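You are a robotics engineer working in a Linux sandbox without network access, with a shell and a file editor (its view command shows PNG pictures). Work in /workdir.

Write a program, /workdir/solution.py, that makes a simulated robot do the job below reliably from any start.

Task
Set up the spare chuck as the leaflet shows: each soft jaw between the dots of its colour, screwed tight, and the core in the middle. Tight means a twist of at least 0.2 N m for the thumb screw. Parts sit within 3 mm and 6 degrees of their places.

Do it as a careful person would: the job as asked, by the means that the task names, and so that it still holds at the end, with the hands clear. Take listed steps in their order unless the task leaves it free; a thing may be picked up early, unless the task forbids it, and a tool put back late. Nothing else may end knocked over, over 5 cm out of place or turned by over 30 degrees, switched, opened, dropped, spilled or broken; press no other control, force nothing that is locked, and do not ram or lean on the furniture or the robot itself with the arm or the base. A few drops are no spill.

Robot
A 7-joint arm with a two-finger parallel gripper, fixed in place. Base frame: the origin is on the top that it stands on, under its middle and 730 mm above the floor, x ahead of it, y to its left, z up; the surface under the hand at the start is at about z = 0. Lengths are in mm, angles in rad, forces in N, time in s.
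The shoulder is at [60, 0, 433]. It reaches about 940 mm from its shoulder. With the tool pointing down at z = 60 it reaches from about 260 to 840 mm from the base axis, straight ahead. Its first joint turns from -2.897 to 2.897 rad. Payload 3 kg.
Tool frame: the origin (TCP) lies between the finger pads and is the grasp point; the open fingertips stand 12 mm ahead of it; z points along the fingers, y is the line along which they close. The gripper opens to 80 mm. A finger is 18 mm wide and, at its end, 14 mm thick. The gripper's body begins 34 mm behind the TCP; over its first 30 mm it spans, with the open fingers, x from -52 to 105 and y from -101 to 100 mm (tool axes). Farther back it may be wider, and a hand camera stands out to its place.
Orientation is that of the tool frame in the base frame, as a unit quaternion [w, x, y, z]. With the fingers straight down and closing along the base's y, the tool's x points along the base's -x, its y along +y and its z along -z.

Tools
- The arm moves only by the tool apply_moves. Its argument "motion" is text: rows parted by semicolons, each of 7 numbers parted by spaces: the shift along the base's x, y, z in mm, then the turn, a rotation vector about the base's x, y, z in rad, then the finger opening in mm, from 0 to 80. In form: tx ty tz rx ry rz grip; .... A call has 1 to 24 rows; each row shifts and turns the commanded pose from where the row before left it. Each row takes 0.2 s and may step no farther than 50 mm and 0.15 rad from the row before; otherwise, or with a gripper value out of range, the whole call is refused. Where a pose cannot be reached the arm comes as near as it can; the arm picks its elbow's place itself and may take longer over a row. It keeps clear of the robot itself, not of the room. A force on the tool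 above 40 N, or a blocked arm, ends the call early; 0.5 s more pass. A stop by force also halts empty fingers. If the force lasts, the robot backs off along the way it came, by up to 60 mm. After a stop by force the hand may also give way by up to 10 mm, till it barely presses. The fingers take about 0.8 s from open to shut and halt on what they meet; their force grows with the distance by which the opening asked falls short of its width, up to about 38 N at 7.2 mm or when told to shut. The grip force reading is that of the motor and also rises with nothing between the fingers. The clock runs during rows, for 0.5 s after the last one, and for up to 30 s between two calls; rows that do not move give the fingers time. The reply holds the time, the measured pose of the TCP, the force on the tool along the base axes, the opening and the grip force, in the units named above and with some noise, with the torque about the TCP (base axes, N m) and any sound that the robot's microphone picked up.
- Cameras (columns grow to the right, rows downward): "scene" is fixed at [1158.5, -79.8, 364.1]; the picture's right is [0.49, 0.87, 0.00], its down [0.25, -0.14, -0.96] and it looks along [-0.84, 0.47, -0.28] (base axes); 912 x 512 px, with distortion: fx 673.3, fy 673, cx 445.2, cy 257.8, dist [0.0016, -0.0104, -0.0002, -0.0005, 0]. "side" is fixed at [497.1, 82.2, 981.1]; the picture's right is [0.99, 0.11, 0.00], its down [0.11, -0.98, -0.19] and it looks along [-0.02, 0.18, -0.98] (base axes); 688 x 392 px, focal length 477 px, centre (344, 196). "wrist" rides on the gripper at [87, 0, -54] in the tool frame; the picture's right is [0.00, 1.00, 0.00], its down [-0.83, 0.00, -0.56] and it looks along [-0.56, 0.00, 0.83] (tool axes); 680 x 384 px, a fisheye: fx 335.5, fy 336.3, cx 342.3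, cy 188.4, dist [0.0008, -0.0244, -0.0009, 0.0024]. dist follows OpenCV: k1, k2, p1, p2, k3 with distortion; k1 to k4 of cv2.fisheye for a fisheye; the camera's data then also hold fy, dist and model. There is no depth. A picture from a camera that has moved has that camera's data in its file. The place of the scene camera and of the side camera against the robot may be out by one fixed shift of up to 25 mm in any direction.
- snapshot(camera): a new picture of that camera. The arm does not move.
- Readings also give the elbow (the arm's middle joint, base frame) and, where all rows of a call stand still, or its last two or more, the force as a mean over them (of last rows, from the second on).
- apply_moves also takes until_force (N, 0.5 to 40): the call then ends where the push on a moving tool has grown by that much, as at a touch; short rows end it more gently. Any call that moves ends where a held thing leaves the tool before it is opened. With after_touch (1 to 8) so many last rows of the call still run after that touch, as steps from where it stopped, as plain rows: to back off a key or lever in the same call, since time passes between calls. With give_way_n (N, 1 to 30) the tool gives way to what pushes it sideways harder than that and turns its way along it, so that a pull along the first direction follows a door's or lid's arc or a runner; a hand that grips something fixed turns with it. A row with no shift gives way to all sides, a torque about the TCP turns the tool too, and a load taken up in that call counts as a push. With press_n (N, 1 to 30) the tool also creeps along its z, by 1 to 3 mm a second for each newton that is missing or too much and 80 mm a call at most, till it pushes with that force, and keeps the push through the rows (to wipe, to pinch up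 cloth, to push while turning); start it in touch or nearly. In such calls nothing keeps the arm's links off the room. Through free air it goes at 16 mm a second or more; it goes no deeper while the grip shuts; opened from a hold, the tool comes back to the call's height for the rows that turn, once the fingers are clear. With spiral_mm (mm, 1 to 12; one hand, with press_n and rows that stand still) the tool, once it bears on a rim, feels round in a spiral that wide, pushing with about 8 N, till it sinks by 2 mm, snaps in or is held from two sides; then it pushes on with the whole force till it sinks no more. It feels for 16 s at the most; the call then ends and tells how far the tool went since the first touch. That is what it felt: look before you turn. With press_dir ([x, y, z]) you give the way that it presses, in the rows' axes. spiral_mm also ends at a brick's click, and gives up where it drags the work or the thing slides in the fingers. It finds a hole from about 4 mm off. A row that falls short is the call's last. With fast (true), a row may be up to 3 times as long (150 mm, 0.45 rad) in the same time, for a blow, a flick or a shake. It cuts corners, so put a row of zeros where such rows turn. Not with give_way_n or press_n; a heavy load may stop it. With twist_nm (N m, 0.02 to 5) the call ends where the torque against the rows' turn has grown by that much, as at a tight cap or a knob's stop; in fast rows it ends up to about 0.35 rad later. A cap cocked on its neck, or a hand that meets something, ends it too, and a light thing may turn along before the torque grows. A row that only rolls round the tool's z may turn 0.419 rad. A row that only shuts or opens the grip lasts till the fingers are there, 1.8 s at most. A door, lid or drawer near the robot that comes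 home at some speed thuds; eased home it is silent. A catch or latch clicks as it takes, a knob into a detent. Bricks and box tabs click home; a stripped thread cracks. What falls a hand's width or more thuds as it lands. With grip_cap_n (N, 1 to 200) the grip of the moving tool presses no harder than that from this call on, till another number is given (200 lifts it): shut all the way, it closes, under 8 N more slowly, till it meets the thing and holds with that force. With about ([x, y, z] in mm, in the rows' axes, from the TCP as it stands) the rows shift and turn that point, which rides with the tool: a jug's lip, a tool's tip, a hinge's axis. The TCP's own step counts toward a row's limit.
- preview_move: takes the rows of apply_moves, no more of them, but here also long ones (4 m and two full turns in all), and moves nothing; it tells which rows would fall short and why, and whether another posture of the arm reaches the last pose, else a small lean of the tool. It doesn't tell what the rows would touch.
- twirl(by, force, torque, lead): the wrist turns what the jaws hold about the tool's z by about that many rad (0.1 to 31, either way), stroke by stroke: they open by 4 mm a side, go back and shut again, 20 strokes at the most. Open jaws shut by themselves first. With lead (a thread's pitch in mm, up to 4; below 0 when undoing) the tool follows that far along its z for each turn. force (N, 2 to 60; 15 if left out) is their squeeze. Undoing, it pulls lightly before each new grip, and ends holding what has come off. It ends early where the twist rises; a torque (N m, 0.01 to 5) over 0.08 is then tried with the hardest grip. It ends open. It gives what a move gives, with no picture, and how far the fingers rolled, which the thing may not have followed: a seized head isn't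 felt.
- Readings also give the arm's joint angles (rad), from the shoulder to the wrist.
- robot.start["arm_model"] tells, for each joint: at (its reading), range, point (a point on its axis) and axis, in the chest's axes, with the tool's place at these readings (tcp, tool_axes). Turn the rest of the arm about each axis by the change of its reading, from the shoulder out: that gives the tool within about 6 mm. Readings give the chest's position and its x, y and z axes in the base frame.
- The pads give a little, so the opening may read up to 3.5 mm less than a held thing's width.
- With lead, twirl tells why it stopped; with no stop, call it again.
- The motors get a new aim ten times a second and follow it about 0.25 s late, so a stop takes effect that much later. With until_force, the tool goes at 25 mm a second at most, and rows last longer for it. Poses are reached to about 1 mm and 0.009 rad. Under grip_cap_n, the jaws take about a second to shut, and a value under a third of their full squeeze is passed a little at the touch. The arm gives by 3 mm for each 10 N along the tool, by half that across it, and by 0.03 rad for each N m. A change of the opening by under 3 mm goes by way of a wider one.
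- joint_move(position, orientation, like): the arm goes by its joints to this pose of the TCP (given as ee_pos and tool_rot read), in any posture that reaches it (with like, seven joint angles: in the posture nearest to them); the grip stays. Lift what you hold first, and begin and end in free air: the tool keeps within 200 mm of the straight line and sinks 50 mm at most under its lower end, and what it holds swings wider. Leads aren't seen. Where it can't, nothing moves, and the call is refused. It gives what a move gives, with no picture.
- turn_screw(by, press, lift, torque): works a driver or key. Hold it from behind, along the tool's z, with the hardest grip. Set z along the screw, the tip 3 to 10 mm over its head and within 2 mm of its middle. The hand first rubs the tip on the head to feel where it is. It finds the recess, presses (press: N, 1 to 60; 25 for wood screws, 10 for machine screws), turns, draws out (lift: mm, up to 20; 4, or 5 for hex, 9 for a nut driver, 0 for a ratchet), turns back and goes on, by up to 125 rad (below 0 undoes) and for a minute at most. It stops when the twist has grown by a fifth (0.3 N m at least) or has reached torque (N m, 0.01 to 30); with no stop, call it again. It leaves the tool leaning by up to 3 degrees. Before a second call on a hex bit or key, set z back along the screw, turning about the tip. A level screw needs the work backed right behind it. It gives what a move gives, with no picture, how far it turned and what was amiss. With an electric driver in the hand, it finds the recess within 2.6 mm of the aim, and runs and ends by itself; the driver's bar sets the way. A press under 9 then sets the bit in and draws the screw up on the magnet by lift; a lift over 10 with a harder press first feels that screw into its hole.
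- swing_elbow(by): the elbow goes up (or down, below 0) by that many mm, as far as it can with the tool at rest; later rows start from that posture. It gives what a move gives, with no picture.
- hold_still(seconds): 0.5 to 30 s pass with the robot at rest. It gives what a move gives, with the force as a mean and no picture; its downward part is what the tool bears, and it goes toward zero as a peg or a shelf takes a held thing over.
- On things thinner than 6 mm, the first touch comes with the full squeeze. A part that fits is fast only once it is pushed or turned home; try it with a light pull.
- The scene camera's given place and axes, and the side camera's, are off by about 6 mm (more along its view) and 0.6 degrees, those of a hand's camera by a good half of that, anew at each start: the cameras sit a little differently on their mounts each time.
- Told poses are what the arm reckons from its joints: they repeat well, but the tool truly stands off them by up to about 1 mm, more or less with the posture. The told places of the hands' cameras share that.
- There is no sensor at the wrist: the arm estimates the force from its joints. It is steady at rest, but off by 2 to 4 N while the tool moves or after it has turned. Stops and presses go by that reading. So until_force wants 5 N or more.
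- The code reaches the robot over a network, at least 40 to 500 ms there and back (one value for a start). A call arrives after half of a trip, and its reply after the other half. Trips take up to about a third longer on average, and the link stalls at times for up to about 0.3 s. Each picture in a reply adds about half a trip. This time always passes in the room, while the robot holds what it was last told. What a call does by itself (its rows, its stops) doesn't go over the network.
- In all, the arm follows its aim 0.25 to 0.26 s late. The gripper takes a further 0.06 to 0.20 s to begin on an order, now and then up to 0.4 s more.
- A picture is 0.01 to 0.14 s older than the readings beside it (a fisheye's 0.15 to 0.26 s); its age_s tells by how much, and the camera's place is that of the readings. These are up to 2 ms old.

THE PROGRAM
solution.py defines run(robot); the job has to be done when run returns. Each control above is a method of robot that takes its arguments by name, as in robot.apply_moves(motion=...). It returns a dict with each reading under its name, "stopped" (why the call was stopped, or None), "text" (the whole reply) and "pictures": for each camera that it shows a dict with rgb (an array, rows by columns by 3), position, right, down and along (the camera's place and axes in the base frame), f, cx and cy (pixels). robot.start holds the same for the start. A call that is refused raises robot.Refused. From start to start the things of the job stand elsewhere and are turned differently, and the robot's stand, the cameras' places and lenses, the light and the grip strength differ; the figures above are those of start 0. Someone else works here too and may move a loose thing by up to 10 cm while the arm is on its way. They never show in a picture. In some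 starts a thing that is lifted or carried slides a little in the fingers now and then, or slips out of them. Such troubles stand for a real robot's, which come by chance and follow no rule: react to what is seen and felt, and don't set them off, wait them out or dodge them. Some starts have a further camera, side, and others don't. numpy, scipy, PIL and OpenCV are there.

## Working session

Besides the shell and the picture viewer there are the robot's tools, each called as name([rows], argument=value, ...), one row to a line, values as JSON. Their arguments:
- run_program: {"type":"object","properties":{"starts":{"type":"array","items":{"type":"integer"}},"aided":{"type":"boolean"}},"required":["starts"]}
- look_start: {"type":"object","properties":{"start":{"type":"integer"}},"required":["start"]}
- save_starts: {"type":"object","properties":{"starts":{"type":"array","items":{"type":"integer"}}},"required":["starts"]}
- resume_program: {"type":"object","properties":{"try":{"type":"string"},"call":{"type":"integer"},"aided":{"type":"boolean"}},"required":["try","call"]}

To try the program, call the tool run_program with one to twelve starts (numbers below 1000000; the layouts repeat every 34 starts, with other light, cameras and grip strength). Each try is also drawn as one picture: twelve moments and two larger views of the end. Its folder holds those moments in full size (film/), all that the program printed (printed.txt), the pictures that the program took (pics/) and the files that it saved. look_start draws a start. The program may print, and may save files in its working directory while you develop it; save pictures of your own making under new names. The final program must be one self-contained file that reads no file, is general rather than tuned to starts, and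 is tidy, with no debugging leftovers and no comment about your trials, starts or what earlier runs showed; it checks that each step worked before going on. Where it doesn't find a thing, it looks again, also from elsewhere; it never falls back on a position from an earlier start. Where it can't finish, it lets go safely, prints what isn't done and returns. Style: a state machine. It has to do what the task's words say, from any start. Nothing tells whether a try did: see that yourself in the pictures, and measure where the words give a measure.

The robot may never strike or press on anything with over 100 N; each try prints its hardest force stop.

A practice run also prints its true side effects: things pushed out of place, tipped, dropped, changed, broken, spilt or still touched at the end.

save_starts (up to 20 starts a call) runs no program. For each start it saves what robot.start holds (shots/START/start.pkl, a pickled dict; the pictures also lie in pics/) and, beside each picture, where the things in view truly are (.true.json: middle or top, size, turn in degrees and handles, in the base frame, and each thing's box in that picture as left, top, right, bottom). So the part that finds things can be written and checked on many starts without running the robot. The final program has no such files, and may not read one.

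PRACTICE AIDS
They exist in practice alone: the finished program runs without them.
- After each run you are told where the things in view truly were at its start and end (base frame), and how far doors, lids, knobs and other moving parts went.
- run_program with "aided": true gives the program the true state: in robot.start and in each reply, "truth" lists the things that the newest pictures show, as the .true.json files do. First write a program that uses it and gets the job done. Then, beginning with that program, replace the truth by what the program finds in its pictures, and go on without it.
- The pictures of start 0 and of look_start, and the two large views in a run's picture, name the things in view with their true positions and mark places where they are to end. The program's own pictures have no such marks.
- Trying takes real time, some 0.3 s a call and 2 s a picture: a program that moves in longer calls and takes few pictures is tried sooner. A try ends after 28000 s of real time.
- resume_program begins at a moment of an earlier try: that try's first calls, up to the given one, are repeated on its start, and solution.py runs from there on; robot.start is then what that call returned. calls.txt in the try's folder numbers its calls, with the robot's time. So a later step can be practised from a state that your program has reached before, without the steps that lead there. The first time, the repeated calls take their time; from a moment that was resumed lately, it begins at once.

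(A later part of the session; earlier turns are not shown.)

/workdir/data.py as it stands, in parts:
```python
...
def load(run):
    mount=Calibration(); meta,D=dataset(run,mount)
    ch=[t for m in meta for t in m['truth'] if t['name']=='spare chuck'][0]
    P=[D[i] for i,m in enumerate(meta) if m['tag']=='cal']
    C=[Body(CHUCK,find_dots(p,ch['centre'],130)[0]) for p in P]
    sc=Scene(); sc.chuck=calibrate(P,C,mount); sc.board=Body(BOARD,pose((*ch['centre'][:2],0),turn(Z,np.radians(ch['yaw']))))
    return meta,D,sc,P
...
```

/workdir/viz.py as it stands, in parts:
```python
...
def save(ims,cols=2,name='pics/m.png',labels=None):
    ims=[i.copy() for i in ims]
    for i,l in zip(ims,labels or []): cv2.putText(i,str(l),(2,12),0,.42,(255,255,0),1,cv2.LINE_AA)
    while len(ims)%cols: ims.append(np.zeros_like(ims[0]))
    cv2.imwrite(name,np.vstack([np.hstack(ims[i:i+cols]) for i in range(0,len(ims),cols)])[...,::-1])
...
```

View /workdir/runs/039_start277/film.png

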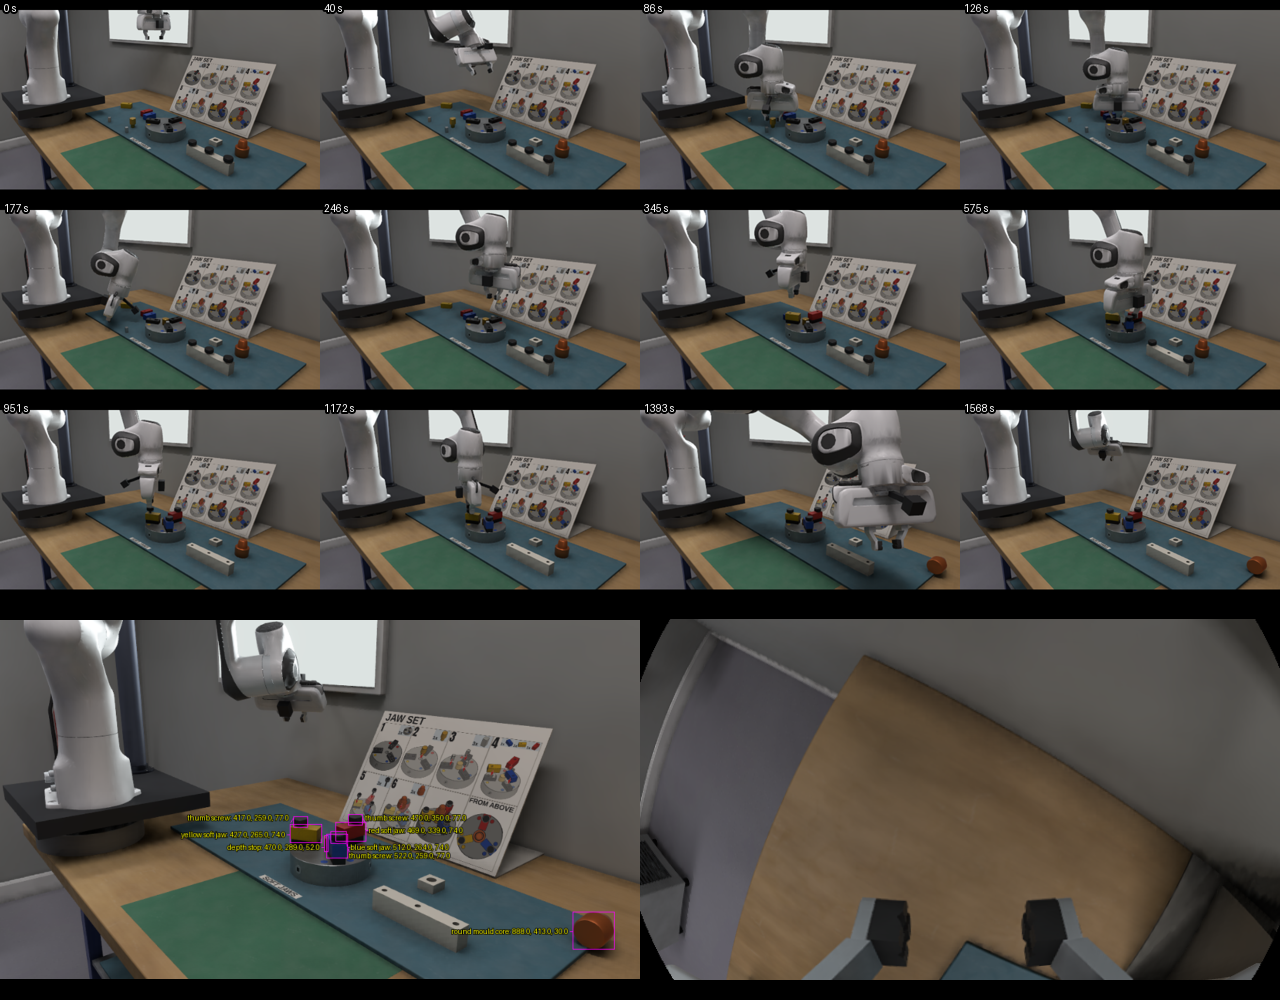

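```bash
cd /workdir && sed -n '/^38[0-9] /,/^450 /p' runs/039_start277/calls.txt | awk '{printf "%s:%s:%s  ",$1,$2,$4} END{print ""}'; python3 - <<'E'
from PIL import Image, ImageDraw
import json
ns=[410,422,432,443,457,461,474,477,480,483,486,489,494,504,507,510]
W=Image.new('RGB',(4*453,4*256))
for i,n in enumerate(ns):
    im=Image.open(f'runs/039_start277/pics/{n}_wrist.png').convert('RGB').resize((453,256))
    j=json.load(open(f'runs/039_start277/pics/{n}_wrist.json'))
    ImageDraw.Draw(im).text((5,5),f"{n} {[round(v) for v in j['position']]}",fill='yellow')
    W.paste(im,(i%4*453,i//4*256))
W.save('m277.png')
E
md5sum solution.py final_v4.py runs/039_start277/solution.py runs/038_start264/solution.py
```

```text
380:1099.5:joint_move  381:1100.9:hold_still  382:1101.2:snapshot  383:1103.0:apply_moves  384:1104.0:apply_moves  385:1105.7:apply_moves  386:1172.4:twirl  387:1173.4:apply_moves  388:1174.9:apply_moves  389:1176.1:apply_moves  390:1180.2:joint_move  391:1181.6:hold_still  392:1182.0:snapshot  393:1183.7:apply_moves  394:1184.8:apply_moves  395:1185.9:apply_moves  396:1187.5:apply_moves  397:1188.9:apply_moves  398:1193.0:apply_moves  399:1253.8:twirl  400:1254.9:apply_moves  401:1256.4:apply_moves  402:1257.7:apply_moves  403:1259.0:joint_move  404:1260.3:hold_still  405:1260.7:snapshot  406:1263.0:apply_moves  407:1267.3:joint_move  408:1268.7:hold_still  409:1269.1:snapshot  410:1270.7:apply_moves  411:1271.8:apply_moves  412:1272.9:apply_moves  413:1275.1:apply_moves  414:1276.9:apply_moves  415:1277.9:apply_moves  416:1280.8:apply_moves  417:1283.6:joint_move  418:1285.1:apply_moves  419:1286.5:apply_moves  420:1288.4:joint_move  421:1289.8:hold_still  422:1290.1:snapshot  423:1292.0:joint_move  424:1293.3:hold_still  425:1293.7:snapshot  426:1297.2:joint_move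  427:1298.6:hold_still  428:1299.0:snapshot  429:1302.1:joint_move  430:1303.4:hold_still  431:1303.7:snapshot  432:1306.0:joint_move  433:1307.4:hold_still  434:1307.7:snapshot  435:1311.5:joint_move  436:1312.9:hold_still  437:1313.2:snapshot  438:1319.0:apply_moves  439:1321.1:joint_move  440:1322.5:hold_still  441:1323.0:snapshot  442:1324.8:apply_moves  443:1327.0:apply_moves  444:1329.0:apply_moves  445:1330.1:apply_moves  446:1333.7:apply_moves  447:1335.1:apply_moves  448:1337.0:apply_moves  449:1338.9:joint_move  450:1340.2:hold_still  
9d4d203b252b48983e336245b665afb3  solution.py
9d4d203b252b48983e336245b665afb3  final_v4.py
9d4d203b252b48983e336245b665afb3  runs/039_start277/solution.py
9d4d203b252b48983e336245b665afb3  runs/038_start264/solution.py
```

View /workdir/m277.png

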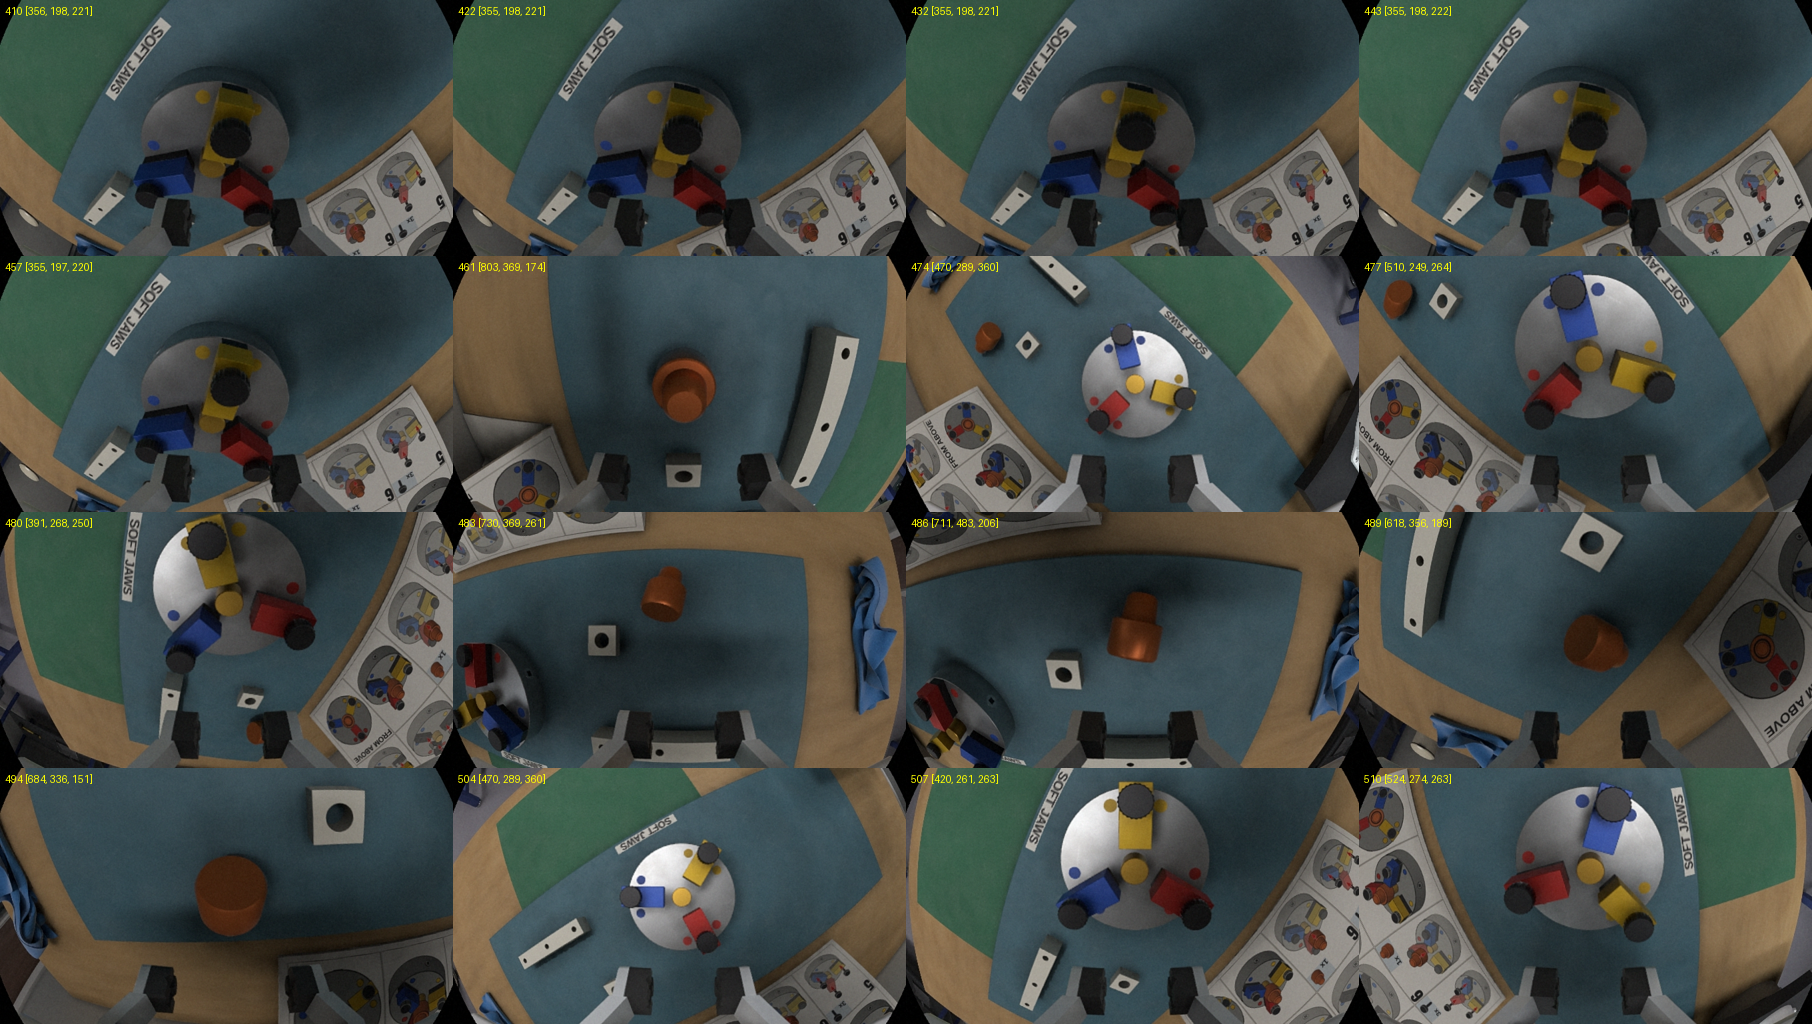

